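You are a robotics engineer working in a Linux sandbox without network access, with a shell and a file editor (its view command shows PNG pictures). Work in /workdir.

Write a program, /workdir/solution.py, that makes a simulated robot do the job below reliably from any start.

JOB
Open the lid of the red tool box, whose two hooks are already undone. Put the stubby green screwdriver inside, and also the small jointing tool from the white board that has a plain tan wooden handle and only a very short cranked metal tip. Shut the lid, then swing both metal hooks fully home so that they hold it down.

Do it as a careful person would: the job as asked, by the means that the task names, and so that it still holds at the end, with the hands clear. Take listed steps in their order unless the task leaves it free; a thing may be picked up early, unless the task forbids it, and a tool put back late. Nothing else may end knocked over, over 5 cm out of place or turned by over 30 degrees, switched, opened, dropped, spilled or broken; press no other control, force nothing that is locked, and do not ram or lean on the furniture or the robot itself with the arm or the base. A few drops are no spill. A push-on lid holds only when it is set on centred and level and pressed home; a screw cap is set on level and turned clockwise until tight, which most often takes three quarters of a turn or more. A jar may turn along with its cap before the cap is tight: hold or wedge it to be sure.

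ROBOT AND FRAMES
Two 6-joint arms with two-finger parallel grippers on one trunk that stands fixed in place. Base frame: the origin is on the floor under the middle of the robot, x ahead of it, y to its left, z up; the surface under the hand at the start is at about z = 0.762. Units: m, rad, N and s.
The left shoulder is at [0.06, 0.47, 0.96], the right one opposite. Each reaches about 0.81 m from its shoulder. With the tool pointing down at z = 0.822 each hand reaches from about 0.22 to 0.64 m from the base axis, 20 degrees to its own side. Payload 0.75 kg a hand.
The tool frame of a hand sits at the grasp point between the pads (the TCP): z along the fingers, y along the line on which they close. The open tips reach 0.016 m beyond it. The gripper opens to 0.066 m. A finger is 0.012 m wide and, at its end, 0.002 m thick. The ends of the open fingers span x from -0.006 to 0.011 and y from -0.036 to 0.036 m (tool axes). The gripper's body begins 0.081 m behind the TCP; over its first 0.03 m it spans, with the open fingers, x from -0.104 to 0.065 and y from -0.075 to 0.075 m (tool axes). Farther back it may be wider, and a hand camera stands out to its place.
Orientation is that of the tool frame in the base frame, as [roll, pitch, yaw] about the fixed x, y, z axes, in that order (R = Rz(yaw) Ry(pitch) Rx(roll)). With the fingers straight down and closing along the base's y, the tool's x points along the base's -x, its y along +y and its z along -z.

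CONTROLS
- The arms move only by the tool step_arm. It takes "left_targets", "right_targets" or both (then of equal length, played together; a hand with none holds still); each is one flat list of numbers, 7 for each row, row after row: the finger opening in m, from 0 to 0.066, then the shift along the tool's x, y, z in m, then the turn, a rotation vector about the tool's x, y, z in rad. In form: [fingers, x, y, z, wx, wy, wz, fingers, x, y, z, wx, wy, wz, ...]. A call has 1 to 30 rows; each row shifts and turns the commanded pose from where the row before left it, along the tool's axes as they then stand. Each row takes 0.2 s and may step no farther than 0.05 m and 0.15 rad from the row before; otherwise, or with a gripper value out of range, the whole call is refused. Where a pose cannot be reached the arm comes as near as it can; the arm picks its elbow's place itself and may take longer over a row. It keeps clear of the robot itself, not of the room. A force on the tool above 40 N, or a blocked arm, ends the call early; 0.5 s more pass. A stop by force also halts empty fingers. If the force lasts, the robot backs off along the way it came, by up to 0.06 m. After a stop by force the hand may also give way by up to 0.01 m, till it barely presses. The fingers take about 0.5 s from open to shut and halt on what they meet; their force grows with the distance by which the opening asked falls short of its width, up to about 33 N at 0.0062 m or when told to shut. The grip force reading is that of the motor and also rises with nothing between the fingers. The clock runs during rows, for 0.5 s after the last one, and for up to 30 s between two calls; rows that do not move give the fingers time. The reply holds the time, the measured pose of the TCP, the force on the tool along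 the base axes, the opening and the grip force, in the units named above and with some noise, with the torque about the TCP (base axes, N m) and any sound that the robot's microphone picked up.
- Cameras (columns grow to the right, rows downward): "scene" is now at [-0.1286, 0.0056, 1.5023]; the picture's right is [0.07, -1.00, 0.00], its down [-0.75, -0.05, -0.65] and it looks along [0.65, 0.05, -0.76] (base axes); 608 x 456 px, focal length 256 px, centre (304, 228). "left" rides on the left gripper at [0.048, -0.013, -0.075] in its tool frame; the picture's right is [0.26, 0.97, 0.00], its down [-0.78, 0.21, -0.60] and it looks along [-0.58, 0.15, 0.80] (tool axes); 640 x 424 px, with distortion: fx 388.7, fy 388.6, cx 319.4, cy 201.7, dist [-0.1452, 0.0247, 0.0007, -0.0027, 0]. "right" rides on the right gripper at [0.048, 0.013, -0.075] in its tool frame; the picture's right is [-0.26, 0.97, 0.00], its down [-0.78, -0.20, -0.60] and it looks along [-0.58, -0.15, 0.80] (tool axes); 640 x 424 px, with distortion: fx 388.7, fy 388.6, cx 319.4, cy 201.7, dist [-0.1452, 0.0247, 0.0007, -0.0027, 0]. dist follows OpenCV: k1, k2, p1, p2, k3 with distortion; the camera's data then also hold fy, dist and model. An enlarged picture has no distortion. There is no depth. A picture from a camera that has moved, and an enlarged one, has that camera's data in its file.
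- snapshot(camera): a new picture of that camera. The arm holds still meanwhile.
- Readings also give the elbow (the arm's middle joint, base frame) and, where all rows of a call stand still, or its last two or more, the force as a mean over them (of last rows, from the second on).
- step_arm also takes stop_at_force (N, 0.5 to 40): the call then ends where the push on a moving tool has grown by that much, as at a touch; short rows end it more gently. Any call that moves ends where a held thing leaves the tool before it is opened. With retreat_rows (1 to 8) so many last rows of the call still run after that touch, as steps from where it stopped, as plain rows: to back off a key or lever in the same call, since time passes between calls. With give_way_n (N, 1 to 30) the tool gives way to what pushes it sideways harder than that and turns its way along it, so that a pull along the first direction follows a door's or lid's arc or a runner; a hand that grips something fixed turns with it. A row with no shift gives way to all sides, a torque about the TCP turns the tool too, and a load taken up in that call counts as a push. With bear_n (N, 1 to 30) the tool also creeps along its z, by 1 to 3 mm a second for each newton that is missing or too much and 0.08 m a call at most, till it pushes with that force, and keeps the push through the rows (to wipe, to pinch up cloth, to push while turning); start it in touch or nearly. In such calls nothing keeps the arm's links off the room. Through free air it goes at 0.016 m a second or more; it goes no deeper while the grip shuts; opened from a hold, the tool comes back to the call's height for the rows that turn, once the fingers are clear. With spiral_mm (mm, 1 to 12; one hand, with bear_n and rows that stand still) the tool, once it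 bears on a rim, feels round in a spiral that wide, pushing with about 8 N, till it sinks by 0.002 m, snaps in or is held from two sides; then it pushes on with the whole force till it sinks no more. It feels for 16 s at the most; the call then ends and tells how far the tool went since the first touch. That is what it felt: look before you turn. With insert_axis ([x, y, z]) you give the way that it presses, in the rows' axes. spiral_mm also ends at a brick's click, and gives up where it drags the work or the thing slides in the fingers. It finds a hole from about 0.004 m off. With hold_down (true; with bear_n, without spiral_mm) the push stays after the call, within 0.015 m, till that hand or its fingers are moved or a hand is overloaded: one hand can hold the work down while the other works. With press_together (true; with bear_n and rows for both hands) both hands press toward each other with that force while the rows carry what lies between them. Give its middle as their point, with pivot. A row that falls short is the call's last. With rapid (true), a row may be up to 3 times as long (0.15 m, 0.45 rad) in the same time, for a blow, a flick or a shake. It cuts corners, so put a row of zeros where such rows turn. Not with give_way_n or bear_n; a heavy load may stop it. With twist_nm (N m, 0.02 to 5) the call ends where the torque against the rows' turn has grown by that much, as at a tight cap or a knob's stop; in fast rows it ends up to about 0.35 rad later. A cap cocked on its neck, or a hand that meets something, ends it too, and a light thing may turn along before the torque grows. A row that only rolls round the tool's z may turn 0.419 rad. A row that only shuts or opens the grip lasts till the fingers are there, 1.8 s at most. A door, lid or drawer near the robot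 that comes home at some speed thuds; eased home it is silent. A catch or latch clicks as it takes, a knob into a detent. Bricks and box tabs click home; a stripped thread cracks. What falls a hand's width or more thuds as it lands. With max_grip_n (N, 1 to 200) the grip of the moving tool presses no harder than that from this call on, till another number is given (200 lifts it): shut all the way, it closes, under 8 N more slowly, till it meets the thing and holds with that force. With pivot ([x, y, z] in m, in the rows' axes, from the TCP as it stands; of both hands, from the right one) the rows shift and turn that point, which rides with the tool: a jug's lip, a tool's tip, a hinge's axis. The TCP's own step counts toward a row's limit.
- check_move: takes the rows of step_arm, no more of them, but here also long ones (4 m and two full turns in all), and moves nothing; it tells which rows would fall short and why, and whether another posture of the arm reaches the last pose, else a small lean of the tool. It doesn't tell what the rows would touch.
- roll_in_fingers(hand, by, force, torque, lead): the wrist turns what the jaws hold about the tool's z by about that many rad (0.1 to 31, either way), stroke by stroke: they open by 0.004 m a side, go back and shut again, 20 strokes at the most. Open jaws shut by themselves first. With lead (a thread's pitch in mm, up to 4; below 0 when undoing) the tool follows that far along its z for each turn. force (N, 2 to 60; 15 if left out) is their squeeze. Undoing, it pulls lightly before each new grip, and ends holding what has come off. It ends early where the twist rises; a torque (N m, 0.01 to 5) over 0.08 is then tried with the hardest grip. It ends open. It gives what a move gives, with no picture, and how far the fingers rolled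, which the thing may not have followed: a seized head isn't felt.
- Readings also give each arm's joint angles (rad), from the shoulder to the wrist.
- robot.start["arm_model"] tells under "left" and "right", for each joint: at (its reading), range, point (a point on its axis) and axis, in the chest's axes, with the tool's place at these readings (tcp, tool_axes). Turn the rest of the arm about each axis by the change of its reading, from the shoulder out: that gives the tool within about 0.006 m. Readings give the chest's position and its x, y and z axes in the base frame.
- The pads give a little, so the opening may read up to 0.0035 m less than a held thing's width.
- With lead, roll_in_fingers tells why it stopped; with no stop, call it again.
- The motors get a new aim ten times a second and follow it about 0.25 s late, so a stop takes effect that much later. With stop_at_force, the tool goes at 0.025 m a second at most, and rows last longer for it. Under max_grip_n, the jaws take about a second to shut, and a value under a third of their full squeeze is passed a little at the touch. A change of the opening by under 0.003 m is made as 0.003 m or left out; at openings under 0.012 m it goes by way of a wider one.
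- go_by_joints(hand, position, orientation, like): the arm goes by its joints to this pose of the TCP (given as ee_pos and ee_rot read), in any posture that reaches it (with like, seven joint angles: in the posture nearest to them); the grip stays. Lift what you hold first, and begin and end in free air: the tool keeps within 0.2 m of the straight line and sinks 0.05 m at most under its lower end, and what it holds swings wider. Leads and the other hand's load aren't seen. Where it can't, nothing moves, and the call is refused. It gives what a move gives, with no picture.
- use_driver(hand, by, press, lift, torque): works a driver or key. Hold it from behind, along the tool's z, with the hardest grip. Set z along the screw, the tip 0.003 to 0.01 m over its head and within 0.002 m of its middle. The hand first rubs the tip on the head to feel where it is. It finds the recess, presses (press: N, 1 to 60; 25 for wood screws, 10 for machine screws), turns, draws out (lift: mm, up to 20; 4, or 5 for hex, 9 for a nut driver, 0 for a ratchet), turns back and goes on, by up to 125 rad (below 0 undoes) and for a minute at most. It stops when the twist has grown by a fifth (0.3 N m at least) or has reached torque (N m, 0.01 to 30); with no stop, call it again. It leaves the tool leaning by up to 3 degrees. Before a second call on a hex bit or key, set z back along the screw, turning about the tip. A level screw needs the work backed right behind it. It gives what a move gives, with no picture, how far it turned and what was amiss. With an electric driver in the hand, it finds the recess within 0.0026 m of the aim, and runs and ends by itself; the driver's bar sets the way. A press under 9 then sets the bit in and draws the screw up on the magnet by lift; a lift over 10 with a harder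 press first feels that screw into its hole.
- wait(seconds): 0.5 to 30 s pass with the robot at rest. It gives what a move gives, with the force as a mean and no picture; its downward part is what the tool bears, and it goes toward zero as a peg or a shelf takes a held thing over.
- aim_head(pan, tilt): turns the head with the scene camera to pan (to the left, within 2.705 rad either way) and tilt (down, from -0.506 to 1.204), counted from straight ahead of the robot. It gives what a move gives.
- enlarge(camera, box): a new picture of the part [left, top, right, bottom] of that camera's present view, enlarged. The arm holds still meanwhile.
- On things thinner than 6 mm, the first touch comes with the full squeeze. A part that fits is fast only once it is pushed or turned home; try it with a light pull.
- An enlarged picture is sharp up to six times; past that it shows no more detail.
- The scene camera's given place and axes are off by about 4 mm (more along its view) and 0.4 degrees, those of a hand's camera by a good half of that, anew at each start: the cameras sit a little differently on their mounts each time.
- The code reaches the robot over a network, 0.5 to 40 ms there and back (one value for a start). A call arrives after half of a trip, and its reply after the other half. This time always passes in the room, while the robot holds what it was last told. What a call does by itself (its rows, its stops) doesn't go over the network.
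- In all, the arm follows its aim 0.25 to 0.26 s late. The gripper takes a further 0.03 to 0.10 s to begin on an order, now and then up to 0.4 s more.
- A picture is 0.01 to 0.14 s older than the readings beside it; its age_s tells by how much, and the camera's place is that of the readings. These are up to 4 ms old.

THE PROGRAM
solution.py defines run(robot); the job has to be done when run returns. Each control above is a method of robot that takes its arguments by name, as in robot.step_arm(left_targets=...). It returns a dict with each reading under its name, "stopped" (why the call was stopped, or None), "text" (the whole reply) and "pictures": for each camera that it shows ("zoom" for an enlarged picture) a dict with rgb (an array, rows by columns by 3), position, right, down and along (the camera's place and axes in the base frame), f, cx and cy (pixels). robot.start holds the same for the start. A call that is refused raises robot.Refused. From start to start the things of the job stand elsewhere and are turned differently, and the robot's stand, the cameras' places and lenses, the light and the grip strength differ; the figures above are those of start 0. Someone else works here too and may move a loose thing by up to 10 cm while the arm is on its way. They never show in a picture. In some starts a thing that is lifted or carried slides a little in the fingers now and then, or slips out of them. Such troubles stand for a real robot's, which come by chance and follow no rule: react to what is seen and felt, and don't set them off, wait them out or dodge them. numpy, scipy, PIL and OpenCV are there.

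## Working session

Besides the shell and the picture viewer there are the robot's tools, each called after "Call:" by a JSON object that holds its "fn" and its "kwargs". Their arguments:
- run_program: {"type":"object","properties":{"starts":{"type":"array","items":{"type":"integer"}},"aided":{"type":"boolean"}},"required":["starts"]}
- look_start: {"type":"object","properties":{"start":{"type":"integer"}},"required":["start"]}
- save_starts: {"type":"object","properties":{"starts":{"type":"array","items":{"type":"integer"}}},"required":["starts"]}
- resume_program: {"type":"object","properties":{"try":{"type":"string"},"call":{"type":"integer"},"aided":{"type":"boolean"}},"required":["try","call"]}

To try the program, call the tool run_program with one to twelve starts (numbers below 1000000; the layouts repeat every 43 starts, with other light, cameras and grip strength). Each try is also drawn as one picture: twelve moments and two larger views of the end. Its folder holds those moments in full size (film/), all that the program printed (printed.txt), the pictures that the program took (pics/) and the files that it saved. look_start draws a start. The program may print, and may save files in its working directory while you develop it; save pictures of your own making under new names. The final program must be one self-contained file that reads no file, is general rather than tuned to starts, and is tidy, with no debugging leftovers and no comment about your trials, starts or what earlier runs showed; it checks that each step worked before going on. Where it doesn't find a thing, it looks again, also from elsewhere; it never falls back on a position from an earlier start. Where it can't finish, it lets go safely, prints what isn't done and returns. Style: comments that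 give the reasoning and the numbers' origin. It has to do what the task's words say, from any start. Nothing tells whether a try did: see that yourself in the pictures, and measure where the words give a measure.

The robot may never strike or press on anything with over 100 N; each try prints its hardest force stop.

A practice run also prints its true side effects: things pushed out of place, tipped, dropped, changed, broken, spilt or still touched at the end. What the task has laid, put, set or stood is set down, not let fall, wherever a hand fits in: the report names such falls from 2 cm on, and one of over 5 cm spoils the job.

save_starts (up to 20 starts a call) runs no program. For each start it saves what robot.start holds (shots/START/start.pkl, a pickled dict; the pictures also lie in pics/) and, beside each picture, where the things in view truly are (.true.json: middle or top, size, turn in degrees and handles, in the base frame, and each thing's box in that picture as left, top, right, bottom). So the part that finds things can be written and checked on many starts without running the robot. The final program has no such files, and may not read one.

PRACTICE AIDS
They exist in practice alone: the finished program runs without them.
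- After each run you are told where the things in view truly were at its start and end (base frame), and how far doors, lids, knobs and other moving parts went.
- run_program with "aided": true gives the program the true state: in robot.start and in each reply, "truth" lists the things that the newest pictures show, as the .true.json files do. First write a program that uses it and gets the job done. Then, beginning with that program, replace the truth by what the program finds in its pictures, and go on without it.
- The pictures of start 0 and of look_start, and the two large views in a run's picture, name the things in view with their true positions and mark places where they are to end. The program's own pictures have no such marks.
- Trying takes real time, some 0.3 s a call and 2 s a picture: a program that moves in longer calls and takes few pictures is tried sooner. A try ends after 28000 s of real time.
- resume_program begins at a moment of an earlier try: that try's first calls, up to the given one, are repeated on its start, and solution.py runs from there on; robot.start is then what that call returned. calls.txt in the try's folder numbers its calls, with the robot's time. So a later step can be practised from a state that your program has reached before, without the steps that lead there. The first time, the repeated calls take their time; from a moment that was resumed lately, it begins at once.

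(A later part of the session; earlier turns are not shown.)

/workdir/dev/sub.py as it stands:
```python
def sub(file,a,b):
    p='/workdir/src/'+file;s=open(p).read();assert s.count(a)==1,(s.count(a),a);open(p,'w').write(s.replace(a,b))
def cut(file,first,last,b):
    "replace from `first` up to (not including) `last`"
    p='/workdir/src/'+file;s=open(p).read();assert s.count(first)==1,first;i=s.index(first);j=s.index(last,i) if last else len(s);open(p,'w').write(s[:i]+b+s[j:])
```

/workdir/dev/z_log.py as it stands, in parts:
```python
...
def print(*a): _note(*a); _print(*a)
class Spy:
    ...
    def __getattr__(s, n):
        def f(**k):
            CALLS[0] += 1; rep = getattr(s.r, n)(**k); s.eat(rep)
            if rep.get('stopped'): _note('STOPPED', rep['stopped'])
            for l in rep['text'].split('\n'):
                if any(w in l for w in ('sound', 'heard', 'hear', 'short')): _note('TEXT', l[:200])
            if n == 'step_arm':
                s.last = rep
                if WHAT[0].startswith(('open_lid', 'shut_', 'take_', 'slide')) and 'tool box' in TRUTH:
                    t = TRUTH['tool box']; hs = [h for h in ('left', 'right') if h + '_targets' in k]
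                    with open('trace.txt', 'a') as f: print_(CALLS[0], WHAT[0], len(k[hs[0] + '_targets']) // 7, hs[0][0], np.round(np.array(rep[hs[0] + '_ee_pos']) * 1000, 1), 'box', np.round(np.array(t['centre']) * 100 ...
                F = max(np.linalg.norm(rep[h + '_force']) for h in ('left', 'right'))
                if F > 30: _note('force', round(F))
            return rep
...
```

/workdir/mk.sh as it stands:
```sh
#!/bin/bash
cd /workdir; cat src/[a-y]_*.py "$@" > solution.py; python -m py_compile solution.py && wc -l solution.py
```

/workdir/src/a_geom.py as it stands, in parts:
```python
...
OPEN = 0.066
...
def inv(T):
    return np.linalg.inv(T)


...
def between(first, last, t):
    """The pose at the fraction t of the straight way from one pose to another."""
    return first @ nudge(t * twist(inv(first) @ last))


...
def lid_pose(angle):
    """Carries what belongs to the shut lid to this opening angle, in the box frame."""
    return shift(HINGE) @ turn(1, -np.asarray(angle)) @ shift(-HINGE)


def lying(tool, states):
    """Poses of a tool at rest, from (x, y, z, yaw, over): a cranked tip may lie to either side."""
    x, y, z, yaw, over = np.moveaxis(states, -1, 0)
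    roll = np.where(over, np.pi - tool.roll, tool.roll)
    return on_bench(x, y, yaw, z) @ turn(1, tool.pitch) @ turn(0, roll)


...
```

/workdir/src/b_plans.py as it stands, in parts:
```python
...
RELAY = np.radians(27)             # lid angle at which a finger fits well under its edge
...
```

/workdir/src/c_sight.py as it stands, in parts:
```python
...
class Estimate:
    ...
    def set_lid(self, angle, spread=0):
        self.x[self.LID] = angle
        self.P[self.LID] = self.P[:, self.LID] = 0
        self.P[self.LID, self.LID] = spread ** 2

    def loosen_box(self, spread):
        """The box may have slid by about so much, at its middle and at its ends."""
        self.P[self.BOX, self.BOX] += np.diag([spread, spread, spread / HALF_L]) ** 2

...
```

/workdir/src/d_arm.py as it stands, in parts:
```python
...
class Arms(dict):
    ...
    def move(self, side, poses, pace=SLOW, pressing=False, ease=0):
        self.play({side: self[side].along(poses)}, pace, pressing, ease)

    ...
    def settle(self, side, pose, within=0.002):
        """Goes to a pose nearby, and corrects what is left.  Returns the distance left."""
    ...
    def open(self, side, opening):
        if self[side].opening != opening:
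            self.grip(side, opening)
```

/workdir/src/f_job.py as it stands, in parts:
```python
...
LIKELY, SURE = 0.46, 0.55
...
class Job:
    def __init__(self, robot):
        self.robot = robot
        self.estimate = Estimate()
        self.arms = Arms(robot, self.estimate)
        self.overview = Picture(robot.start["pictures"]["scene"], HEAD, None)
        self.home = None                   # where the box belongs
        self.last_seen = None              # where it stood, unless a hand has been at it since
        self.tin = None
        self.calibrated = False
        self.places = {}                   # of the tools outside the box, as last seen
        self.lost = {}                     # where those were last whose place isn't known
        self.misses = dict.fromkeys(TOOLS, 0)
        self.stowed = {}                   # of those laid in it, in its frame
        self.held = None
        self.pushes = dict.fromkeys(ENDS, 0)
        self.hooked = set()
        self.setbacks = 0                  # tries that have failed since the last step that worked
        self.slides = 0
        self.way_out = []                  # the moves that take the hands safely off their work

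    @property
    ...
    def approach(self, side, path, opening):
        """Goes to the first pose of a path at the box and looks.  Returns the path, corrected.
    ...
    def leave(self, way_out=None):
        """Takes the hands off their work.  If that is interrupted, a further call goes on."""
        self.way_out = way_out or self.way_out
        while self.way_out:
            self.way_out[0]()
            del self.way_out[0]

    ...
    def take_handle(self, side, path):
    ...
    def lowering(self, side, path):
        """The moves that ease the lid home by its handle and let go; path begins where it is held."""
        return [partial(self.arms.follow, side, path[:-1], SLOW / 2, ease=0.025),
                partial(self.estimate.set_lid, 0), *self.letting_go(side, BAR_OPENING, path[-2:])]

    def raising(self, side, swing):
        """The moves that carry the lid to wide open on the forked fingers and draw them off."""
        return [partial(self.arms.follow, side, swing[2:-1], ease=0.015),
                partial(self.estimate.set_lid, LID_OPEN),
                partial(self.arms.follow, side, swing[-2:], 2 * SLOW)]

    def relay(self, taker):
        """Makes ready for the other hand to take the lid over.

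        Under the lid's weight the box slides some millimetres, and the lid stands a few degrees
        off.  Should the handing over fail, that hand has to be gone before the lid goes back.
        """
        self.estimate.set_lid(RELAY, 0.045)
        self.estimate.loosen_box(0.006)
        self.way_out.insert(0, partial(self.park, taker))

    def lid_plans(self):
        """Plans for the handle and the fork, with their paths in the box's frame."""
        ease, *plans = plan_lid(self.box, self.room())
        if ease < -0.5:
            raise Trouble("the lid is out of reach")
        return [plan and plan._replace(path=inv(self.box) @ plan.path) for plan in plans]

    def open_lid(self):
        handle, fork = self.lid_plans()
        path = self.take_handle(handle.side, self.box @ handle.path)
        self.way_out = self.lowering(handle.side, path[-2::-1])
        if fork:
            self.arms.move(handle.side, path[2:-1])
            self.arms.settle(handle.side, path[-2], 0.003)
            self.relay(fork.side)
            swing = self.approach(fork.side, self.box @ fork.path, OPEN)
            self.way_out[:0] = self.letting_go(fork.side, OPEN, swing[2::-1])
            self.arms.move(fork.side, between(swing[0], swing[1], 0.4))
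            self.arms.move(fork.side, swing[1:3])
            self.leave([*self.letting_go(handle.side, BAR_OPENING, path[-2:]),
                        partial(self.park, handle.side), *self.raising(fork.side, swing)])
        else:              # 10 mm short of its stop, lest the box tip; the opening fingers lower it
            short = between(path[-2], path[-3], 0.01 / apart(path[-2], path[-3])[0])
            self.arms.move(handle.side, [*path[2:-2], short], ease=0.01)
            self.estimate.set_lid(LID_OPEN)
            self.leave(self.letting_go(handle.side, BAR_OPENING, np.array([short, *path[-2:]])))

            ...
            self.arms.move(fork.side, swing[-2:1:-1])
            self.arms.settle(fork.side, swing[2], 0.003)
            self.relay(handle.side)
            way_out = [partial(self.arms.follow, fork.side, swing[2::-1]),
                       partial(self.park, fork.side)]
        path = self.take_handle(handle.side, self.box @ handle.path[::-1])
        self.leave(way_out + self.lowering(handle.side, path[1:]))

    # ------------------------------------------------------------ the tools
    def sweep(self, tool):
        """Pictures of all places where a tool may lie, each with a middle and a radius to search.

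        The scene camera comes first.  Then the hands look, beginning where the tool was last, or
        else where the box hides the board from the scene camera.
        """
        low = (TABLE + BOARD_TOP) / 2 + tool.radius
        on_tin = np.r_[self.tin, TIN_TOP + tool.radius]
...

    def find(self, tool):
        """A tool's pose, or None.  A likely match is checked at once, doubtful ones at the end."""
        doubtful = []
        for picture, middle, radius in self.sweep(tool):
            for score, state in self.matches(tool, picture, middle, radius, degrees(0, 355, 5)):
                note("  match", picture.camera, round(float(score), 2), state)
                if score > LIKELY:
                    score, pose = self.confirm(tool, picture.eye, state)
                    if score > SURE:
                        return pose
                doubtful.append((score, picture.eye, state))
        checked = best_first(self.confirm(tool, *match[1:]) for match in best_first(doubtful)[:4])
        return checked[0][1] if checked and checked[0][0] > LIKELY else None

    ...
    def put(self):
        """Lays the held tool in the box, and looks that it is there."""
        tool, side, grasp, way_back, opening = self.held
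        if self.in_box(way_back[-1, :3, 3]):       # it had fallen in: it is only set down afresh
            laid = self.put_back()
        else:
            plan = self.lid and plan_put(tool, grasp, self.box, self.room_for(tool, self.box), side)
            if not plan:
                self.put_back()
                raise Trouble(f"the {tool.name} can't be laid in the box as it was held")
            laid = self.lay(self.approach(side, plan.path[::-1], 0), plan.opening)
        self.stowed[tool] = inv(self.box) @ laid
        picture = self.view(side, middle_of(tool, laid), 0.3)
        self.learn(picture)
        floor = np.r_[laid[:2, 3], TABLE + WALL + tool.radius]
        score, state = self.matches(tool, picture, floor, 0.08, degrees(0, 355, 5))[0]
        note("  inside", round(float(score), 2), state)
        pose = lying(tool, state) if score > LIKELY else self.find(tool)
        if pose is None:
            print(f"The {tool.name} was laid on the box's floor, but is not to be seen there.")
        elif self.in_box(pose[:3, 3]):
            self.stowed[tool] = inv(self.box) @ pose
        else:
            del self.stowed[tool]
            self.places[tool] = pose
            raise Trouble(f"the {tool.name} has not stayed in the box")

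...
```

```bash
cd /workdir; head -14 runs/033_start225/trace.txt | cut -c1-110; echo; sed -n 1,22p runs/033_start222/trace.txt | cut -c1-110;  grep -n "^\[9[5-9]\]\|^\[10[0-4]\]" runs/033_start221/notes.txt | cut -c1-170
```

```text
35 take_handle 1 l [ 274.8  556.5 1161.4] box [376  58 822] 51.0 lid -0.0 [50.3, 50.3]
36 take_handle 22 l [ 380.4   71.1 1027.8] box [376  58 822] 51.0 lid -0.0 [50.3, 50.3]
38 take_handle 6 l [388.   69.4 981.7] box [376  58 822] 51.0 lid -0.0 [50.3, 50.3]
39 take_handle 4 l [393.7  69.7 956.9] box [376  58 822] 51.0 lid -0.0 [50.3, 50.3]
40 take_handle 1 l [393.5  70.6 953.8] box [377  57 822] 51.0 lid -0.0 [50.3, 50.3]
41 take_handle 24 l [342.  106.1 999.7] box [376  58 822] 51.0 lid 36.6 [50.3, 50.4]
42 take_handle 23 l [ 307.3  128.7 1005.8] box [378  55 822] 50.0 lid 58.2 [50.3, 50.5]
43 take_handle 23 l [271.9 153.8 992.3] box [379  51 822] 49.0 lid 81.3 [50.3, 50.6]
44 take_handle 23 l [243.1 175.5 962.9] box [380  48 826] 47.0 lid 105.0 [50.3, 50.7]
45 take_handle 1 l [240.  175.3 962.7] box [381  46 822] 47.0 lid 105.0 [50.3, 50.7]
46 take_handle 9 l [172.5 213.6 954.5] box [381  46 822] 47.0 lid 105.0 [50.3, 50.7]
51 slide_box 1 r [ 279.5 -545.3 1161.2] box [381  46 822] 47.0 lid 105.0 [52.9, 50.7]
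52 slide_box 21 r [ 243.4 -103.1  941.9] box [381  46 822] 47.0 lid 105.0 [52.9, 50.7]
54 slide_box 4 r [ 245.4 -101.7  909.7] box [381  46 822] 47.0 lid 105.0 [52.9, 50.7]

31 take_handle 1 l [ 277.7  546.  1159. ] box [ 378 -105  822] -95.0 lid -0.0 [50.3, 50.3]
32 take_handle 24 l [374.7 -10.8 996.8] box [ 378 -105  822] -95.0 lid -0.0 [50.3, 50.3]
34 take_handle 6 l [381.2 -46.2 973.4] box [ 378 -105  822] -95.0 lid -0.0 [50.3, 50.3]
35 take_handle 4 l [385.4 -65.7 954.8] box [ 378 -105  822] -95.0 lid -0.0 [50.3, 50.3]
36 take_handle 1 l [385.7 -67.2 954. ] box [ 378 -105  822] -95.0 lid -0.0 [50.3, 50.3]
37 take_handle 17 l [423.5 -73.3 986.3] box [ 381 -107  822] -96.0 lid 22.7 [50.4, 50.4]
38 take_handle 3 l [426.4 -73.5 987.9] box [ 381 -107  822] -96.0 lid 24.3 [50.4, 50.4]
39 take_handle 3 l [427.  -73.2 988.3] box [ 382 -107  822] -96.0 lid 24.6 [50.4, 50.4]
40 take_handle 3 l [427.9 -71.3 988.4] box [ 383 -105  822] -96.0 lid 24.5 [50.4, 50.4]
41 take_handle 20 r [ 264.6 -284.4 1006.8] box [ 384 -102  822] -96.0 lid 25.2 [50.5, 50.5]
43 take_handle 6 r [ 298.8 -260.8  997.7] box [ 384 -101  822] -95.0 lid 25.5 [50.6, 50.6]
44 take_handle 10 r [ 340.4 -268.7  987. ] box [ 385 -101  822] -95.0 lid 25.8 [50.6, 50.6]
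45 take_handle 1 l [ 436.8  -64.  1000.4] box [ 384 -100  822] -95.0 lid 24.6 [50.6, 50.6]
46 take_handle 5 l [ 437.3  -11.7 1050.3] box [ 384 -100  822] -95.0 lid 24.7 [50.6, 50.7]
47 take_handle 24 l [ 280.6  547.5 1156.9] box [ 385 -100  822] -95.0 lid 25.1 [50.7, 50.8]
48 take_handle 22 r [ 372.1 -273.1 1018.6] box [ 385 -100  822] -95.0 lid 42.0 [50.8, 50.8]
49 take_handle 22 r [ 463.3 -278.8 1049.6] box [ 385 -100  822] -95.0 lid 75.1 [50.9, 50.9]
50 take_handle 21 r [ 540.7 -283.4 1032.2] box [ 385 -100  822] -95.0 lid 105.0 [51.0, 51.0]
51 take_handle 4 r [ 523.7 -281.2 1092.9] box [ 385 -100  822] -95.0 lid 105.0 [51.0, 51.0]
108 shut_lid 15 r [ 516.4 -286.1 1089.9] box [ 385 -100  822] -95.0 lid 105.0 [51.0, 51.0]
110 shut_lid 4 r [ 531.3 -281.3 1065.2] box [ 385 -100  822] -95.0 lid 105.0 [51.0, 51.0]
111 shut_lid 23 r [ 442.7 -274.4 1041.5] box [ 385 -100  822] -95.0 lid 77.5 [51.1, 51.1]
84:[95]   learn 1 False 0 box [ 0.38  -0.207] 24.3 (array([ 4.7, -0.5]), 'lid', 105.0)
85:[95]   spot 0.6 [ 0.7   -0.488  0.793  1.11   0.   ] [ 1.6  4.4 -0.8]
86:[97]   learn 1 False 0 box [ 0.38  -0.207] 24.3 (array([ 4.7, -0.5]), 'lid', 105.0)
87:[97]   spot 0.45 [ 0.701 -0.487  0.793  1.087  0.   ] [ 1.3 -0.8  0.2]
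88:[98]   settle 1 2.0
89:[99]   learn 1 False 0 box [ 0.38  -0.207] 24.3 (array([ 4.7, -0.5]), 'lid', 105.0)
90:[99]   spot 0.44 [ 0.702 -0.487  0.793  1.074  0.   ] [ 0.2 -0.4  0.1]
91:[101]   settle 1 1.0
92:[102] lower [-0.6  0.3  0.3]
93:[103]   truth short jointer [0.724, -0.483, 0.792] -> [0.736, -0.497, 0.792] 46.0
94:[103]   truth pointing jointer [0.831, -0.522, 0.792] -> [0.834, -0.534, 0.792] 39.0
95:[103]   truth tongue trowel [0.897, -0.416, 0.799] -> [0.9, -0.423, 0.799] 64.0
96:[103] grip jointer 0.0221
97:[104]   truth short jointer [0.736, -0.497, 0.792] -> [0.738, -0.498, 0.861] 46.0
98:[104] > put
```

```bash
cd /workdir; cat > solution.py <<'E'
import numpy as np
def run(robot):
    s=robot.start
    print(s['right_ee_pos'], s['right_ee_rot'], s['right_force'], s['right_joint angles'])
    robot.snapshot(camera='right')
    robot.enlarge(camera='scene', box=[280,130,440,250])
E
```

```text
(no output)
```

Call:
{"fn": "resume_program", "kwargs": {"try": "033_start210", "call": 223, "aided": true}}

```text
start 210: the program ran to its end; ended at 560 s after 2 calls; force stops 0; side effects: tool box lid is still touched; picture: runs/034_start210/film.png
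truly, at the start (base frame, m): tool box lid middle [0.373, -0.072, 0.915], turned to -0.0 degrees (shut 0.0, open 105.0); stubby screwdriver middle [0.38, 0.26, 0.939], turned -90.0 degrees; tool box middle [0.373, -0.072, 0.822], turned -89.0 degrees; short jointer middle [0.674, -0.383, 0.792], turned 67.0 degrees; right tool box hook middle [0.272, -0.217, 0.869], turned to 50.3 degrees (shut 0.0, open 80.0); left tool box hook middle [0.265, 0.068, 0.869], turned to 50.3 degrees (shut 0.0, open 80.0); lid middle [0.38, 0.26, 0.921], turned -90.0 degrees; emulsion tin middle [0.38, 0.26, 0.84], turned -90.0 degrees; tan rag middle [0.563, -0.164, 0.765], its own corners [[0.588, -0.072, 0.769], [0.509, -0.194, 0.763], [0.59, -0.252, 0.767], [0.51, -0.132, 0.763]], 62% lying open
truly, at the end (base frame, m): tool box lid middle [0.397, -0.072, 0.954], turned to 25.5 degrees (shut 0.0, open 105.0); stubby screwdriver middle [0.413, -0.001, 0.782], turned -26.0 degrees; tool box middle [0.374, -0.072, 0.822], turned -89.0 degrees; short jointer middle [0.396, -0.107, 0.778], turned 96.0 degrees; right tool box hook middle [0.273, -0.218, 0.869], turned to 51.7 degrees (shut 0.0, open 80.0); left tool box hook middle [0.266, 0.068, 0.869], turned to 51.7 degrees (shut 0.0, open 80.0); lid middle [0.38, 0.26, 0.921], turned -90.0 degrees; emulsion tin middle [0.38, 0.26, 0.84], turned -90.0 degrees; bucket trowel middle [0.772, -0.104, 0.816], turned 161.0 degrees; filler paddle middle [0.834, 0.111, 0.809], turned -160.0 degrees; filling spatula middle [0.646, 0.267, 0.788], turned 113.0 degrees; flat jointer middle [0.772, -0.244, 0.793], turned 6.0 degrees
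truly, parts that move: tool box lid turns from 0 (shut) to 105 (open) degrees: -0 at the start, -0 to 105 on the way, 25.5 at the end; right tool box hook turns from 0 (shut) to 80 (open) degrees: 50.3 at the start, 50.3 to 51.7 on the way, 51.7 at the end; left tool box hook turns from 0 (shut) to 80 (open) degrees: 50.3 at the start, 50.3 to 51.7 on the way, 51.7 at the end; fixings drawer slides from 0 (shut) to 330 (open) mm: 0 at the start, 0 to 0 on the way, 0 at the end
[0.3446, -0.2457, 0.9818] [-2.11, 0.199, -1.313] [3.7, 7.2, -5.2] [0.913, -0.314, 0.0, 2.534, -1.681, 0.461, 0.644]
```

```bash
cd /workdir; ./mk.sh dev/z_log.py; python - <<'E'
from PIL import Image
import glob
f=sorted(glob.glob('runs/034_start210/pics/*_right.png')); z=sorted(glob.glob('runs/034_start210/pics/*_zoom.png'))
im=Image.new('RGB',(1280,456))
im.paste(Image.open(f[-1]),(0,0)); im.paste(Image.open(z[-1]).resize((608,456)),(640,0))
im=im.point(lambda v:255*(v/255)**0.7)
im.save('view/a.png')
E
```

```text
2071 solution.py
```

View /workdir/view/a.png

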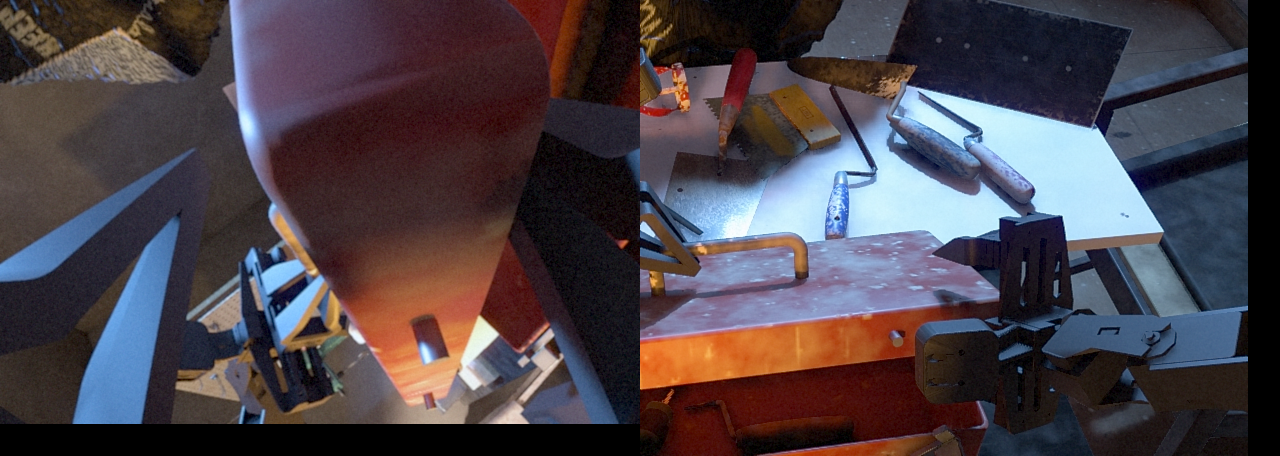

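```bash
cd /workdir/dev; python - <<'E'
from sub import *
sub('f_job.py','''            self.arms.move(handle.side, path[2:-1])
            self.arms.settle(handle.side, path[-2], 0.003)
            self.relay(fork.side)
''','''            self.arms.move(handle.side, path[2:-1])
            self.relay(handle.side, path[-2])
''')
cut('f_job.py','''    def relay(self, taker):''','''    def lid_plans''','''    def relay(self, side, pose):
        """Makes ready for the other hand to take the lid over from this one, at this pose.

        Under the lid's weight the hand lags, which is made up for once; still the lid stands a few
        degrees off, and the box has slid some millimetres.  Should the handing over fail, the
        other hand has to be gone before the lid goes back.
        """
        self.arms.move(side, pose)
        self.estimate.set_lid(RELAY, 0.045)
        self.estimate.loosen_box(0.006)
        self.way_out.insert(0, partial(self.park, -side))

''')
cut('f_job.py','''        way_out = []
        if fork:''','''    # ------------------------------------------------------------ the tools''','''        if fork:
            swing = self.approach(fork.side, self.box @ fork.path[::-1], OPEN)[::-1]
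            self.way_out = self.raising(fork.side, swing)
            self.arms.move(fork.side, between(swing[-1], swing[-2], 0.4))
            self.arms.move(fork.side, swing[-2:1:-1])
            self.relay(fork.side, swing[2])
        path = self.take_handle(handle.side, self.box @ handle.path[::-1])
        way_out = self.lowering(handle.side, path[1:])
        if fork:           # 3 degrees up take the lid's weight off the fork, which else drags the box
            self.arms.move(handle.side, self.box @ lid_pose(0.05) @ inv(self.box) @ path[1])
            way_out[:0] = [partial(self.arms.follow, fork.side, swing[2::-1]),
                           partial(self.park, fork.side)]
        self.leave(way_out)

''')
sub('f_job.py','''    def find(self, tool):
        """A tool's pose, or None.  A likely match is checked at once, doubtful ones at the end."""''','''    def find(self, tool, least=LIKELY):
        """A tool's pose, or None.  A likely match is checked at once, doubtful ones at the end."""''')
sub('f_job.py','''checked[0][0] > LIKELY else None''','''checked[0][0] > least else None''')
sub('f_job.py','''        pose = lying(tool, state) if score > LIKELY else self.find(tool)
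''','''        # The fingers held it down to the floor, so a faint match in the shade there is believed,
        # and one elsewhere only if it is beyond doubt.
        pose = lying(tool, state) if score > 0.37 else self.find(tool, SURE)
''')
E
sed -i "s/'lid', TRUTH\['tool box lid'\]\['now'\], \[v/'lid', TRUTH['tool box lid']['now'], 'F', round(np.linalg.norm(rep[hs[0] + '_force'])), [v/" z_log.py; cd ..; ./mk.sh dev/z_log.py; cat src/c_sight.py src/e_things.py
```

```text
2075 solution.py


# ---------------------------------------------------------------- pictures
HEAD = 0                           # the scene camera, beside LEFT and RIGHT


class Picture:
    """A picture with its lens, its camera's given pose and the best estimate of the true one."""

    def __init__(self, data, camera, motors):
        self.rgb, self.camera, self.motors = data["rgb"], camera, motors
        self.given = shift(data["position"])
        axes = np.array([data["right"], data["down"], data["along"]]).T
        self.given[:3, :3] = Rotation.from_matrix(axes).as_matrix()
        self.pose = self.given
        self.focal = np.array([data["f"], data.get("fy", data["f"])])
        self.centre = np.array([data["cx"], data["cy"]]) - 0.5
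        self.dist = np.array(data.get("dist", np.zeros(5)), float)
        # The square root evens out contrast between the lamps' glare and the shadows.
        self.tone = cv2.GaussianBlur(np.sqrt(self.rgb.astype(np.float32) + 4), (0, 0), 1.0)
        self.free = np.ones(self.rgb.shape[:2], np.float32)

    @property
    def eye(self):
        return self.pose[:3, 3]

    def pixels(self, points, pose=None):
        pose = self.pose if pose is None else pose
        d = (points - pose[:3, 3]) @ pose[:3, :3]
        depth = np.maximum(d[..., 2], 1e-4)
        x, y = d[..., 0] / depth, d[..., 1] / depth
        k1, k2, p1, p2 = self.dist[:4]
        r = np.minimum(x * x + y * y, 2)           # the lens model holds only near the picture
        k = 1 + r * (k1 + r * k2)
        tangential = np.minimum(r, 1) < 1
        uv = np.stack([x * k + tangential * (2 * p1 * x * y + p2 * (r + 2 * x * x)),
                       y * k + tangential * (2 * p2 * x * y + p1 * (r + 2 * y * y))], -1)
        return np.clip(uv * self.focal + self.centre, -1e4, 1e4)

    def rays(self, uv):
        """Unit lines of sight through pixels (n, 2)."""
        flat = cv2.undistortPoints(((uv - self.centre) / self.focal)[:, None], np.eye(3), self.dist)
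        return unit(np.c_[flat[:, 0], np.ones(len(uv))]) @ self.pose[:3, :3].T

    def mask(self, centres, radii):
        """Marks what these balls cover, with a margin that grows with their distance."""
        height, width = self.free.shape
        u, v = np.meshgrid(np.arange(1.5, width, 4), np.arange(1.5, height, 4))
        far = np.linalg.norm(centres - self.eye, axis=1)
        radii = radii + 0.002 + 0.015 * far
        ahead = far > radii + 0.012                # the camera itself sits within some
        cosines = self.rays(np.c_[u.ravel(), v.ravel()]) @ unit(centres - self.eye)[ahead].T
        covered = (cosines > np.sqrt(1 - (radii / far)[ahead] ** 2)).any(1).reshape(u.shape)
        self.free = cv2.resize(np.float32(~covered), (width, height))

    def shows(self, points):
        return sample(self.free, self.pixels(points)) > 0.99

    def from_above(self, middle, radius, pixel):
        """What a camera in the same place would see of a level square if it looked straight down."""
        steps = np.arange(-radius, radius, pixel)
        x, y = np.meshgrid(middle[0] + steps, middle[1] - steps)
        uv = self.pixels(np.stack([x, y, 0 * x + middle[2]], -1))
        blur = 0.4 * pixel * self.focal[0] / np.linalg.norm(middle - self.eye)
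        top = Picture(dict(rgb=sample(cv2.GaussianBlur(self.rgb, (0, 0), blur), uv),
                           position=self.eye, right=X, down=-Y, along=-Z,
                           f=(self.eye[2] - middle[2]) / pixel,
                           cx=(self.eye[0] - x[0, 0]) / pixel + 0.5,
                           cy=(y[0, 0] - self.eye[1]) / pixel + 0.5), self.camera, self.motors)
        top.free = cv2.erode(sample(self.free, uv), np.ones((3, 3)))
        return top

    def normals(self, points, ways):
        """Pixels of points on edges, and the directions across those edges in the picture."""
        uv = self.pixels(points)
        along = unit(self.pixels(points + 1e-4 * ways) - uv + 1e-12)
        return uv, along[..., ::-1] * [1, -1]

    def edge_maps(self, slack):
        """Edge strength, 0 to 1, across each of 12 directions, within slack pixels."""
        gx, gy = (cv2.Sobel(self.tone, -1, *d) / 4 for d in ((1, 0), (0, 1)))
        maps = []
        for a in degrees(0, 165, 15):
            c, s = np.float32([np.cos(a), np.sin(a)])
            across = np.linalg.norm(gx * c + gy * s, axis=2)
            across = np.maximum(across - np.linalg.norm(gy * c - gx * s, axis=2), 0)
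            strength = np.where(self.free > 0.99, across / (across + 1), 0.15)
            maps.append(cv2.dilate(strength, np.ones((2 * slack + 1,) * 2, np.uint8)))
        return np.array(maps)

    def edge_strength(self, maps, points, ways):
        uv, normal = self.normals(points, ways)
        u, v = np.moveaxis(np.rint(uv).astype(int), -1, 0)
        inside = (u >= 0) & (v >= 0) & (u < maps.shape[2]) & (v < maps.shape[1])
        return np.where(inside, maps[direction_bins(normal), v * inside, u * inside], 0.15)

    def redness(self):
        """Red over green: the box's paint keeps this under the blue lamp as under the orange."""
        red, green = self.tone[..., 0] ** 2, self.tone[..., 1] ** 2
        return (red - green) / (red + green + 20)


def direction_bins(normals):
    return np.rint(np.arctan2(normals[..., 1], normals[..., 0]) * 12 / np.pi).astype(int) % 12


def sample(image, uv, outside=0):
    """The image's values at pixels (..., 2)."""
    flat = np.float32(uv).reshape(-1, 2)
    padded = np.resize(flat, (len(flat) // 1000 + 1, 1000, 2))
    values = cv2.remap(image, padded, None, cv2.INTER_LINEAR, borderValue=(outside,) * 4)
    return values.reshape(-1, *image.shape[2:])[:len(flat)].reshape(uv.shape[:-1] + image.shape[2:])


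def hidden(eye, points, solids):
    """Whether a solid stands between the eye and each point."""
    result = np.zeros(len(points), bool)
    for into, half, _ in solids:
        start = into[:3, :3] @ eye + into[:3, 3]
        way = place(into, points) - start + 1e-12
        near, far = np.sort([(-half - start) / way, (half - start) / way], 0)
        result |= (near.max(1) < np.minimum(far.min(1), 0.99)) & (far.min(1) > 0)
    return result


def cuboid_edges(T, low, high, eye, step, radius=0.0):
    """Points on the edges of a cuboid that face the eye, and those edges' directions."""
    eye = place(inv(T), [eye])[0]
    low, high = np.minimum(low, high), np.maximum(low, high)
    points, ways = [], []
    for a, sb, sc in itertools.product(range(3), (-1, 1), (-1, 1)):
        way, faces = np.eye(3)[a], np.eye(3)[[(a + 1) % 3, (a + 2) % 3]] * [[sb], [sc]]
        out = faces.sum(0)
        corner = np.where(out > 0, high, low) * np.abs(out)
        facing = faces @ (eye - corner) > 0
        if facing.any():
            # A rounded edge shows its middle between two faces, else where sight grazes it.
            bulge = unit(out if facing.all() else np.cross(way, eye - corner))
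            bulge *= np.sign(bulge @ out)
            t = np.arange(low[a] + 2 * radius + step / 2, high[a] - 2 * radius, step)
            points.append(corner + radius * (bulge - out) + np.outer(t, way))
            ways.append(np.tile(way, (len(t), 1)))
    return place(T, np.concatenate(points)), np.concatenate(ways) @ T[:3, :3].T


def box_parts(box, angle):
    """The box as one cuboid, or as two with its lid open."""
    w, l = HALF_W, HALF_L
    if angle < 0.1:
        return [(box, (-w, -l, 0), (w, l, LID_TOP))]
    return [(box, (-w, -l, 0), (w, l, RIM)),
            (box @ lid_pose(angle), (-w, -l, RIM), (w, l, LID_TOP))]


def handle_edges(lid, eye, step):
    """Points on the outline of the handle's straight parts, and its directions there."""
    rods = [[(0, y, BAR_Z) for y in (-0.046, 0.046)],
            *([(0, end * BAR_HALF, z) for z in (0.167, 0.181)] for end in ENDS)]
    edges = []
    for a, b in place(lid, rods):
        axis = np.linspace(a, b, 2 + int(np.linalg.norm(b - a) / step))
        aside = BAR_R * unit(np.cross(b - a, a - eye))
        edges += [np.c_[axis + s * aside, 0 * axis + unit(b - a)] for s in (-1, 1)]
    return np.hsplit(np.concatenate(edges), 2)


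def box_edges(box, angle, eye, step, others=()):
    """The box's edges in sight: points, directions, and each point's way as the lid opens."""
    parts = box_parts(box, angle)
    outlines = [cuboid_edges(*part, eye, step, 0.005) for part in parts]
    edges = []
    for index, (points, ways) in enumerate([*outlines, handle_edges(parts[-1][0], eye, step)]):
        solids = [block(*part) for other, part in enumerate(parts) if other != index]
        swing = (index > 0) * np.cross(points - place(box, [HINGE]), box[:3, 1])
        edges.append(np.c_[points, ways, swing][~hidden(eye, points, [*solids, *others])])
    return np.hsplit(np.concatenate(edges), 3)


def box_scores(picture, maps, angle, box, moves):
    """How well the picture fits the box when that is shifted by each of these moves (n, 3).

    Its edges should be edges in the picture, with red inside them.
    """
    red = np.clip(picture.redness(), 0, 0.35) * picture.free + 0.1 * (1 - picture.free)
    points, ways, _ = box_edges(box, angle, picture.eye, 0.025)
    lattice = np.array(grid((0.12, 0.88), np.linspace(0.04, 0.96, 7), (0.12, 0.88))).T
    inside = np.concatenate([place(T, low + lattice * np.subtract(high, low))
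                             for T, low, high in box_parts(box, angle)])
    return (picture.edge_strength(maps, points + moves[:, None], ways).mean(1)
            + 1.5 * sample(red, picture.pixels(inside + moves[:, None])).mean(1))


def search_box(picture, angle):
    """The best match for the box anywhere within reach, as (score, x, y, yaw)."""

    def best(maps, x, y, yaw, moves):
        scores = box_scores(picture, maps, angle, on_bench(x, y, yaw), moves)
        return scores.max(), *((x, y) + moves[scores.argmax(), :2]), yaw

    scale = picture.focal[0] / 256
    coarse, fine = picture.edge_maps(round(2 * scale)), picture.edge_maps(round(0.7 * scale))
    far = np.array(grid(np.arange(-0.14, 0.26, 0.014), np.arange(-0.45, 0.45, 0.014), [0])).T
    near = np.array(grid(*[np.linspace(-0.02, 0.02, 11)] * 2, [0])).T
    found = sorted(best(coarse, 0.4, 0, yaw, far) for yaw in degrees(-90, 266 if angle else 86, 4))
    return max(best(fine, x, y, yaw + by, near)
               for _, x, y, yaw in found[-6:] for by in degrees(-3, 3, 1.5))


def hook_scores(picture, box, end):
    """How well the picture's edges fit a hook at each whole degree from -10 to 90."""
    maps = picture.edge_maps(1)
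    scores = []
    for angle in degrees(-10, 90, 1):
        T = box @ hook_pose(end, angle)
        edges = [cuboid_edges(T, low, high, picture.eye, 0.002)
                 for low, high in HOOK_PARTS * [1, end, 1]]
        points, ways = (np.concatenate(e) for e in zip(*edges))
        scores.append(picture.edge_strength(maps, points, ways).mean())
    return np.array(scores)


# ---------------------------------------------------------------- what is truly where
class Estimate:
    """A Kalman filter for the box's pose, the errors of cameras and arms, and the lid's angle.

    The hands lie some degrees from where their motors say.  An offset on each joint accounts
    for that, and every picture of the box, whose shape is known, tells something about them.
    """
    BOX = slice(0, 3)
    MOUNT = {HEAD: slice(3, 9), LEFT: slice(9, 15), RIGHT: slice(15, 21)}
    JOINTS = {LEFT: slice(21, 27), RIGHT: slice(27, 33)}
    LID = 33

    def __init__(self):
        self.x = np.zeros(34)
        head = [0.004, 0.004, 0.006] + [0.007] * 3
        hand = [0.002] * 3 + [0.004] * 3
        offsets = [0.014, 0.008, 0.012, 0.035, 0.028, 0.035]       # the wrist's are the larger
        self.P = np.diag(np.r_[1, 1, 1, head, hand, hand, offsets, offsets, 0] ** 2)
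        self.random = np.random.default_rng(0)

    @property
    def box(self):
        return on_bench(*self.x[self.BOX])

    @property
    def lid(self):
        return self.x[self.LID]

    def offsets(self, side):
        return self.x[self.JOINTS[side]]

    def set_box(self, box, spread):
        self.x[self.BOX] = *box[:2, 3], yaw_of(box)
        self.P[self.BOX] = self.P[:, self.BOX] = 0
        self.loosen_box(spread)

    def set_lid(self, angle, spread=0):
        self.x[self.LID] = angle
        self.P[self.LID] = self.P[:, self.LID] = 0
        self.P[self.LID, self.LID] = spread ** 2

    def loosen_box(self, spread):
        """The box may have slid by about so much, at its middle and at its ends."""
        self.P[self.BOX, self.BOX] += np.diag([spread, spread, spread / HALF_L]) ** 2

    def camera(self, picture, x=None):
        x, side = self.x if x is None else x, picture.camera
        pose = picture.given @ nudge(x[self.MOUNT[side]])
        if side == HEAD:
            return pose
        true = tool_pose(side, picture.motors + x[self.JOINTS[side]])
        return true @ inv(tool_pose(side, picture.motors)) @ pose

    def learn(self, picture, others):
        """Fits the box's edges in a picture and takes that in.  Tells whether they fitted."""
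        def seen_from(x):
            return inv(on_bench(*x[self.BOX])) @ self.camera(picture, x)

        back = inv(seen_from(self.x))
        H = np.array([[*twist(seen_from(self.x + d) @ back), d[self.LID]]
                      for d in 1e-6 * np.eye(len(self.x))]).T / 1e-6
        # An arm's offsets drift a little with posture and load.  They may also be five times as
        # far from what is believed, but then some 20 more points have to lie on edges.
        drift = np.zeros(len(self.x))
        if picture.camera != HEAD:
            drift[self.JOINTS[picture.camera]] = 0.002, 0.0015, 0.002, 0.005, 0.004, 0.007
        fits = []
        for times, doubt in ((1, 0), (5, 15)):
            P = self.P + np.diag(times * drift) ** 2
            S = H @ P @ H.T + np.diag([0.0005] * 3 + [0.001] * 4) ** 2
            for start in np.zeros(7), *self.random.normal(size=(3, 7)):
                fit = self.fit(picture, others, S, start)
                fits += [(fit[0] - doubt, *fit[1:], P, S)] if fit else []
        if fits:
            _, self.support, change, left, P, S = best_first(fits)[0]
            gain = P @ H.T @ inv(S)
            self.x += gain @ change
            self.P = P - gain @ (S - left) @ gain.T
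        picture.pose = self.camera(picture)
        return bool(fits)

    def fit(self, picture, others, S, z):
        """How the camera's pose in the box's frame and the lid's angle differ from what is
        expected, as (score, difference, covariance), or None.

        S is the prior covariance.  z counts in its standard deviations and is searched from here.
        """
        box, given, root = self.box, self.camera(picture), np.linalg.cholesky(S)

        def posed(z):
            return box @ nudge(root[:6] @ z) @ inv(box) @ given

        for reach in (None, 10, 4, 3):
            picture.pose = posed(z)
            step = 4 * max(np.linalg.norm(picture.eye - box[:3, 3]) - 0.1, 0.15) / picture.focal[0]
            edges = box_edges(box, self.lid + root[6] @ z, picture.eye, step, others)
            shown = picture.shows(edges[0])
            if shown.sum() < 30:
                return None
            points, ways, swing = (part[shown] for part in edges)
            uv, normal = picture.normals(points, ways)
            J = np.array([((picture.pixels(points + root[6] @ d * swing, posed(z + d)) - uv)
                           * normal).sum(1) for d in 1e-3 * np.eye(7)]).T / 1e-3
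            span = reach or int(np.clip(3 * np.linalg.norm(J, axis=1).max(), 8, 80))
            strength = edge_profiles(picture, uv, normal, span)
            if reach is None:
                z = self.search(strength, J, z)
                continue
            # The strongest edge near each point, to a fraction of a pixel.
            at = np.argmax(strength - 0.1 * np.linspace(-1, 1, 2 * span + 1) ** 2, 1)
            rows, inner = np.arange(len(at)), np.clip(at, 1, 2 * span - 1)
            a, b, c = (strength[rows, inner + k] for k in (-1, 0, 1))
            good = (at == inner) & (b > 0.35)
            off = inner - span + np.clip(0.5 * (a - c) / (a - 2 * b + c - 1e-9), -1, 1)
            change = np.zeros(7)
            for scale in np.geomspace(span / 2, 1, 8):
                agree = good / (1 + ((off - J @ change) / scale) ** 2) ** 2
                # Neighbouring points err alike, so each counts as if it were 3 px uncertain.
                A = J.T @ (agree[:, None] * J) / 9 + np.eye(7)
                change = np.linalg.solve(A, J.T @ (agree * off) / 9 - z)
            z = z + change
        if (agree > 0.3).mean() < 0.4 or np.linalg.norm(z) > 7:
            return None
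        return (agree * b - 0.15).sum() - z @ z, ((agree > 0.3).mean(), len(agree), np.linalg.norm(z)), root @ z, root @ inv(A) @ root.T

    def search(self, strength, J, z):
        """Random search around z, narrowing in rounds, for what puts most points on edges."""
        span, steps = strength.shape[1] // 2, self.random.normal(size=(6000, 7))
        for width, spread in ((9, 0.3), (7, 0.2), (5, 0.1), (3, 0.05), (3, 0.03), (1, 0)):
            table = np.pad(maximum_filter1d(strength, width, axis=1), ((0, 0), (1, 1)),
                           constant_values=0.25)
            at = np.clip(np.rint(steps @ J.T).astype(int) + span + 1, 0, 2 * span + 2)
            score = table[np.arange(len(J)), at].sum(1) - ((z + steps) ** 2).sum(1)
            best = steps[np.argsort(-score)[:30]]
            steps = np.r_[best, self.random.normal(np.repeat(best, 40, 0), spread)]
        return z + best[0]


def edge_profiles(picture, uv, normal, span):
    """Edge strength, 0 to 1, at each pixel within span across the given edge points."""
    line = uv[:, None] + normal[:, None] * np.arange(-span - 1, span + 2)[:, None]
    along = normal[:, None, ::-1] * [2, -2]
    tone = sum(sample(picture.tone, line + k * along) for k in (-1, 0, 1)) / 3
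    contrast = np.linalg.norm(tone[:, 2:] - tone[:, :-2], axis=2)
    free = sample(picture.free, line) > 0.99
    return np.where(free[:, 2:] & free[:, :-2], contrast / (contrast + 1), 0.25)


# ---------------------------------------------------------------- the other things on the bench
def search_tin(picture, around=None):
    """The best match for the tin's outline, as (score, place): anywhere, or around a place."""
    a = degrees(0, 350, 10)
    rim = np.c_[TIN_R * np.cos(a), TIN_R * np.sin(a), 0 * a + TIN_TOP]
    if around is None:
        x, y = grid(np.arange(0.26, 0.62, 0.007), np.arange(-0.55, 0.55, 0.007))
    else:
        x, y = grid(*(middle + np.linspace(-0.015, 0.015, 21) for middle in around))
    feet = np.c_[x, y, 0 * x][:, None]
    across = TIN_R * unit(np.cross(feet - picture.eye, Z))
    heights = np.outer(np.linspace(TABLE + 0.02, TIN_TOP - 0.02, 9), Z)
    flanks = np.concatenate([feet + across + heights, feet - across + heights], 1)
    maps = picture.edge_maps(2 if around is None else 1)
    score = (picture.edge_strength(maps, feet + rim, unit(np.cross(Z, rim))).mean(1)
             + picture.edge_strength(maps, flanks, Z).mean(1)) / 2
    return score.max(), feet[score.argmax(), 0, :2]


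# The parts of a tool's likeness.  There are two flanks, up to three bands of skin and up to two
# pieces of metal.  BEYOND is where the metal would go on if it were a longer tool's.
BEYOND, BUTT, FLANK, SKIN, METAL = 0, 1, 2, 4, 7


def tool_rings(tool):
    """A tool as rings: centre, axis, radius, the normal's share along and across, and the part."""
    rings = []
    for a, b in zip(np.array(tool.outline), np.array(tool.outline[1:])):
        way, count = unit(b - a), int(np.ceil(np.linalg.norm(b - a) / (0.15 * tool.half)))
        rings += [(x, 0, 0, *X, r, -way[1], way[0], BUTT if x < -0.85 * tool.half else FLANK)
                  for x, r in a + np.outer(np.arange(count) + 0.5, b - a) / count]
    pieces = list(enumerate(zip(np.array(tool.metal), np.array(tool.metal[1:])), METAL))
    for part, (a, b) in pieces + [(BEYOND, pieces[-1][1])]:
        rings += [(*(a + t * (b - a)), 0, *unit(b - a), 0, METAL_R, 0, 1, part)
                  for t in ((1.2, 1.35, 1.5) if part == BEYOND else np.linspace(0.2, 0.92, 5))]
    return np.hsplit(np.array(rings), [3, 6, 7, 8, 9])


def likeness(parts):
    """One score, 0 to 1, from those of the parts (first axis).  The weakest count most."""
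    parts[BEYOND] = 1 - parts[BEYOND]
    return (np.maximum(parts, 0.01) ** -2).mean(0) ** -0.5


class ToolSearch:
    """Looks for a tool in a picture, within a radius of a point and at that point's height.

    The picture is redrawn as from above, a millimetre to the pixel.  Slopes are those of the
    brightness's logarithm, so that they are alike in light and in shade.
    """
    PIXEL = 0.001

    def __init__(self, picture, tool, middle, radius):
        self.tool, self.middle, self.radius = tool, middle, radius
        self.top = picture.from_above(middle, radius + 2 * tool.half + 0.06, self.PIXEL)
        tone = cv2.GaussianBlur(np.log(np.float32(self.top.rgb) + 15), (0, 0), 0.7)
        gx, gy = (cv2.Sobel(tone, -1, *d) / 8 for d in ((1, 0), (0, 1)))
        xx, xy, yy = ((a * b).mean(2) for a, b in ((gx, gx), (gx, gy), (gy, gy)))
        ways = np.float32([(np.cos(a), np.sin(a)) for a in degrees(0, 165, 15)])
        slopes = [np.sqrt(np.abs(xx * c * c + 2 * xy * c * s + yy * s * s)) for c, s in ways]
        edges = []
        for k, way in enumerate(ways):     # an edge is steeper than what lies beside it
            beside = sum(cv2.warpAffine(slopes[k], np.c_[np.eye(2), step * way], xx.shape[::-1])
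                         for step in (-2.5, 2.5))
            sharp = np.maximum(slopes[k] - slopes[k - 6] - 0.45 * beside, 0)
            edges.append(sharp / (sharp + 0.015))
        if tool is SCREWDRIVER:
            # Green ends and a grey middle.  The lamps are blue and orange, so green is told
            # against the mean of red and blue.  Amid the box's paint the light itself may be red.
            red, green, blue = np.moveaxis(cv2.blur(tone, (3, 3)), 2, 0)
            cast = np.clip(1.5 * cv2.blur(red - green, (60, 60)) - 0.4, 0, 0.5)
            ends, waist = (np.minimum(green - (r + blue) / 2 - 0.08, green - r + 0.15) / 0.12
                            for r in (red - cast, red))
            skin = [np.clip(ends, 0, 1), np.clip(1 - waist, 0, 1)]
        else:
            # Shaded across, as it is round, and plain along, where the others are speckled.
            soft = [cv2.blur(slope, (5, 5)) for slope in slopes]
            skin = [soft[k] / (soft[k] + 0.01) / (1 + (soft[k - 6] / 0.012) ** 2) for k in range(12)]
        # What speaks for the tool at each pixel, with edges allowed to lie 1 or 2 pixels off.
        # What isn't in sight counts about as much as a chance match.
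        self.maps = {}
        for slack in (1, 2):
            disc = cv2.getStructuringElement(cv2.MORPH_ELLIPSE, (2 * slack + 1,) * 2)
            maps = [cv2.blur(cv2.dilate(edge, disc), (3, 3)) for edge in edges] + skin
            maps.append(np.full_like(xx, 0.3))
            self.maps[slack] = np.where(self.top.free > 0.99, maps, np.float32(0.3))

    def probes(self, states):
        """Where each state is looked up, as (map, row, column), and each part's weights."""
        tool, top, poses = self.tool, self.top, lying(self.tool, states)
        centre, axis, radius, along, across, part = tool_rings(tool)
        sight = unit(centre - place(inv(poses), [top.eye]))
        ahead = (sight * axis).sum(-1, keepdims=True)
        away = unit(sight - ahead * axis)
        side = np.cross(axis, away)
        # The outline lies where the surface's normal is square to the line of sight.
        cos = np.clip(-along * ahead / (across * np.sqrt(1 - ahead ** 2)), -1, 1)
        radials = [cos * away + s * np.sqrt(1 - cos ** 2) * side for s in (-1, 1)]
        points = [centre + radius * radial for radial in radials]
        ways = [np.cross(along * axis + across * radial, sight) for radial in radials]
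        parts = [part[:, 0], part[:, 0] + (part[:, 0] == FLANK)]
        body = (radius[:, 0] > 0.7 * tool.radius) & (np.abs(centre[:, 0]) < 0.045)
        band = np.digitize(centre[body, 0], (-0.019, 0.015)) * (tool is SCREWDRIVER)
        for s in (-0.55, 0, 0.55):
            points.append((centre + radius * (s * side - np.sqrt(1 - s * s) * away))[:, body])
            ways.append(0 * points[-1] + X)
            parts.append(SKIN + band)
        uv, normal = top.normals(place(poses, np.hstack(points)),
                                 np.hstack(ways) @ np.swapaxes(poses[:, :3, :3], 1, 2))
        layers, skin = direction_bins(normal), np.s_[:, 2 * len(centre):]
        layers[skin] = 12 + (np.tile(band % 2, 3) if tool is SCREWDRIVER else layers[skin])
        layers[np.hstack([cos[..., 0]] * 2 + [cos[:, body, 0]] * 3) < -0.9] = -1     # the far side
        u, v = np.moveaxis(np.clip(np.rint(uv).astype(int), 0, len(top.rgb) - 1), -1, 0)
        weights = np.hstack(parts) == np.unique(np.hstack(parts))[:, None]
        return (layers, v, u), np.float32(weights / weights.sum(1, keepdims=True))

    def matches(self, yaws, overs, count=1):
        """The best few matches as (score, state), the best first.  Tries every third pixel."""
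        yaw, over = grid(yaws, overs)
        states = np.c_[np.tile(self.middle, (len(yaw), 1)), yaw, over]
        probes, weights = self.probes(states)
        n, found = int(self.radius / self.PIXEL), []
        for state, *own in zip(states, *probes):
            values = [self.maps[2][k, v - n:v + n:3, u - n:u + n:3] for k, v, u in zip(*own)]
            scores = likeness(np.tensordot(weights, values, 1))
            v, u = np.unravel_index(scores.argmax(), scores.shape)
            found.append((scores.max(), state + self.PIXEL * np.r_[3 * u - n, n - 3 * v, 0, 0, 0]))
        best = []
        for _, state in best_first(found):
            if all(np.linalg.norm((state - other) * [1, 1, 1, 0.05, 1]) > 0.02 for other in best):
                best.append(state)
        return best_first(self.refine(state) for state in best[:count])

    def refine(self, state):
        """Improves a match by a random search that narrows in rounds."""
        random = np.random.default_rng(0)
        states = state[None]
        for slack, spread in ((2, 1), (2, 0.6), (1, 0.4), (1, 0.2)):
            steps = spread * random.normal(size=(150, 5)) * [0.002, 0.002, 0, 0.04, 0]
            states = np.r_[states, np.resize(states, steps.shape) + steps]
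            probes, weights = self.probes(states)
            scores = likeness(weights @ self.maps[slack][probes].T)
            states = states[np.argsort(-scores)[:10]]
        return scores.max(), states[0]
```

```bash
cd /workdir; for r in runs/033_* runs/030_*; do grep -B3 "shut_hook" $r/trace.txt | head -3 | awk -v r=$r '{for(i=1;i<=NF;i++) if($i=="lid") l=l" "$(i+1)} END{printf "%s %s ", r, l}'; grep -c thud $r/notes.txt; done; grep -B4 -m1 "shut_hook" runs/033_start219/trace.txt | cut -c1-100;  grep -B4 -m1 "shut_hook" runs/033_start221/trace.txt | cut -c1-100
```

```text
runs/033_start210  3.3 -0.0 -0.0 1
runs/033_start213  -0.0 -0.0 -0.0 0
runs/033_start214  -0.0 -0.0 -0.0 0
runs/033_start215  -0.0 -0.0 -0.0 0
runs/033_start219  -0.0 -0.0 -0.0 1
runs/033_start220  -0.0 -0.0 -0.0 0
runs/033_start221  1.2 -0.0 -0.0 1
runs/033_start222  -0.0 -0.0 -0.0 0
runs/033_start223  -0.0 -0.0 -0.0 0
runs/033_start225  0.1 -0.0 -0.0 0
runs/033_start230  -0.0 -0.0 -0.0 0
runs/033_start250  -0.0 -0.0 -0.0 0
runs/030_start186  -0.0 -0.0 -0.0 0
runs/030_start187  -0.0 -0.0 -0.0 0
runs/030_start198  -0.0 -0.0 -0.0 0
runs/030_start200  -0.0 -0.0 -0.0 0
runs/030_start201  -0.0 -0.0 -0.0 0
runs/030_start202  -0.0 -0.0 -0.0 0
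runs/030_start203  -0.0 -0.0 -0.0 0
runs/030_start204  -0.0 -0.0 -0.0 0
runs/030_start205  -0.0 -0.0 -0.0 0
runs/030_start207  -0.0 -0.0 -0.0 0
runs/030_start208  0.1 -0.0 -0.0 0
runs/030_start209  1
176 take_handle 20 l [ 373.3 -107.1  968.9] box [ 370 -140  822] 80.0 lid 4.1 [53.2, 52.8]
177 take_handle 20 l [ 378.8 -108.5  962.7] box [ 369 -140  822] 80.0 lid -0.0 [53.3, 52.9]
178 take_handle 1 l [ 379.3 -109.2  961.7] box [ 369 -140  822] 80.0 lid -0.0 [53.3, 52.9]
179 take_handle 5 l [ 380.1  -64.4 1011.3] box [ 369 -140  822] 80.0 lid -0.0 [53.3, 52.9]
183 shut_hook 14 r [ 495.4 -366.   942.1] box [ 369 -140  822] 80.0 lid -0.0 [53.3, 52.9]
134 take_handle 24 r [ 367.2 -215.6  960.3] box [ 375 -207  822] 114.0 lid 6.7 [51.7, 52.0]
135 take_handle 24 r [ 373.6 -212.3  952.4] box [ 375 -207  822] 114.0 lid 1.2 [51.8, 52.1]
136 take_handle 1 r [ 373.9 -212.3  952.9] box [ 375 -207  822] 114.0 lid -0.0 [51.8, 52.1]
137 take_handle 5 r [ 372.9 -210.1 1027.6] box [ 375 -207  822] 114.0 lid -0.0 [51.8, 52.1]
141 shut_hook 1 r [ 277.1 -544.9 1158.6] box [ 375 -207  822] 114.0 lid -0.0 [51.8, 52.1]
```

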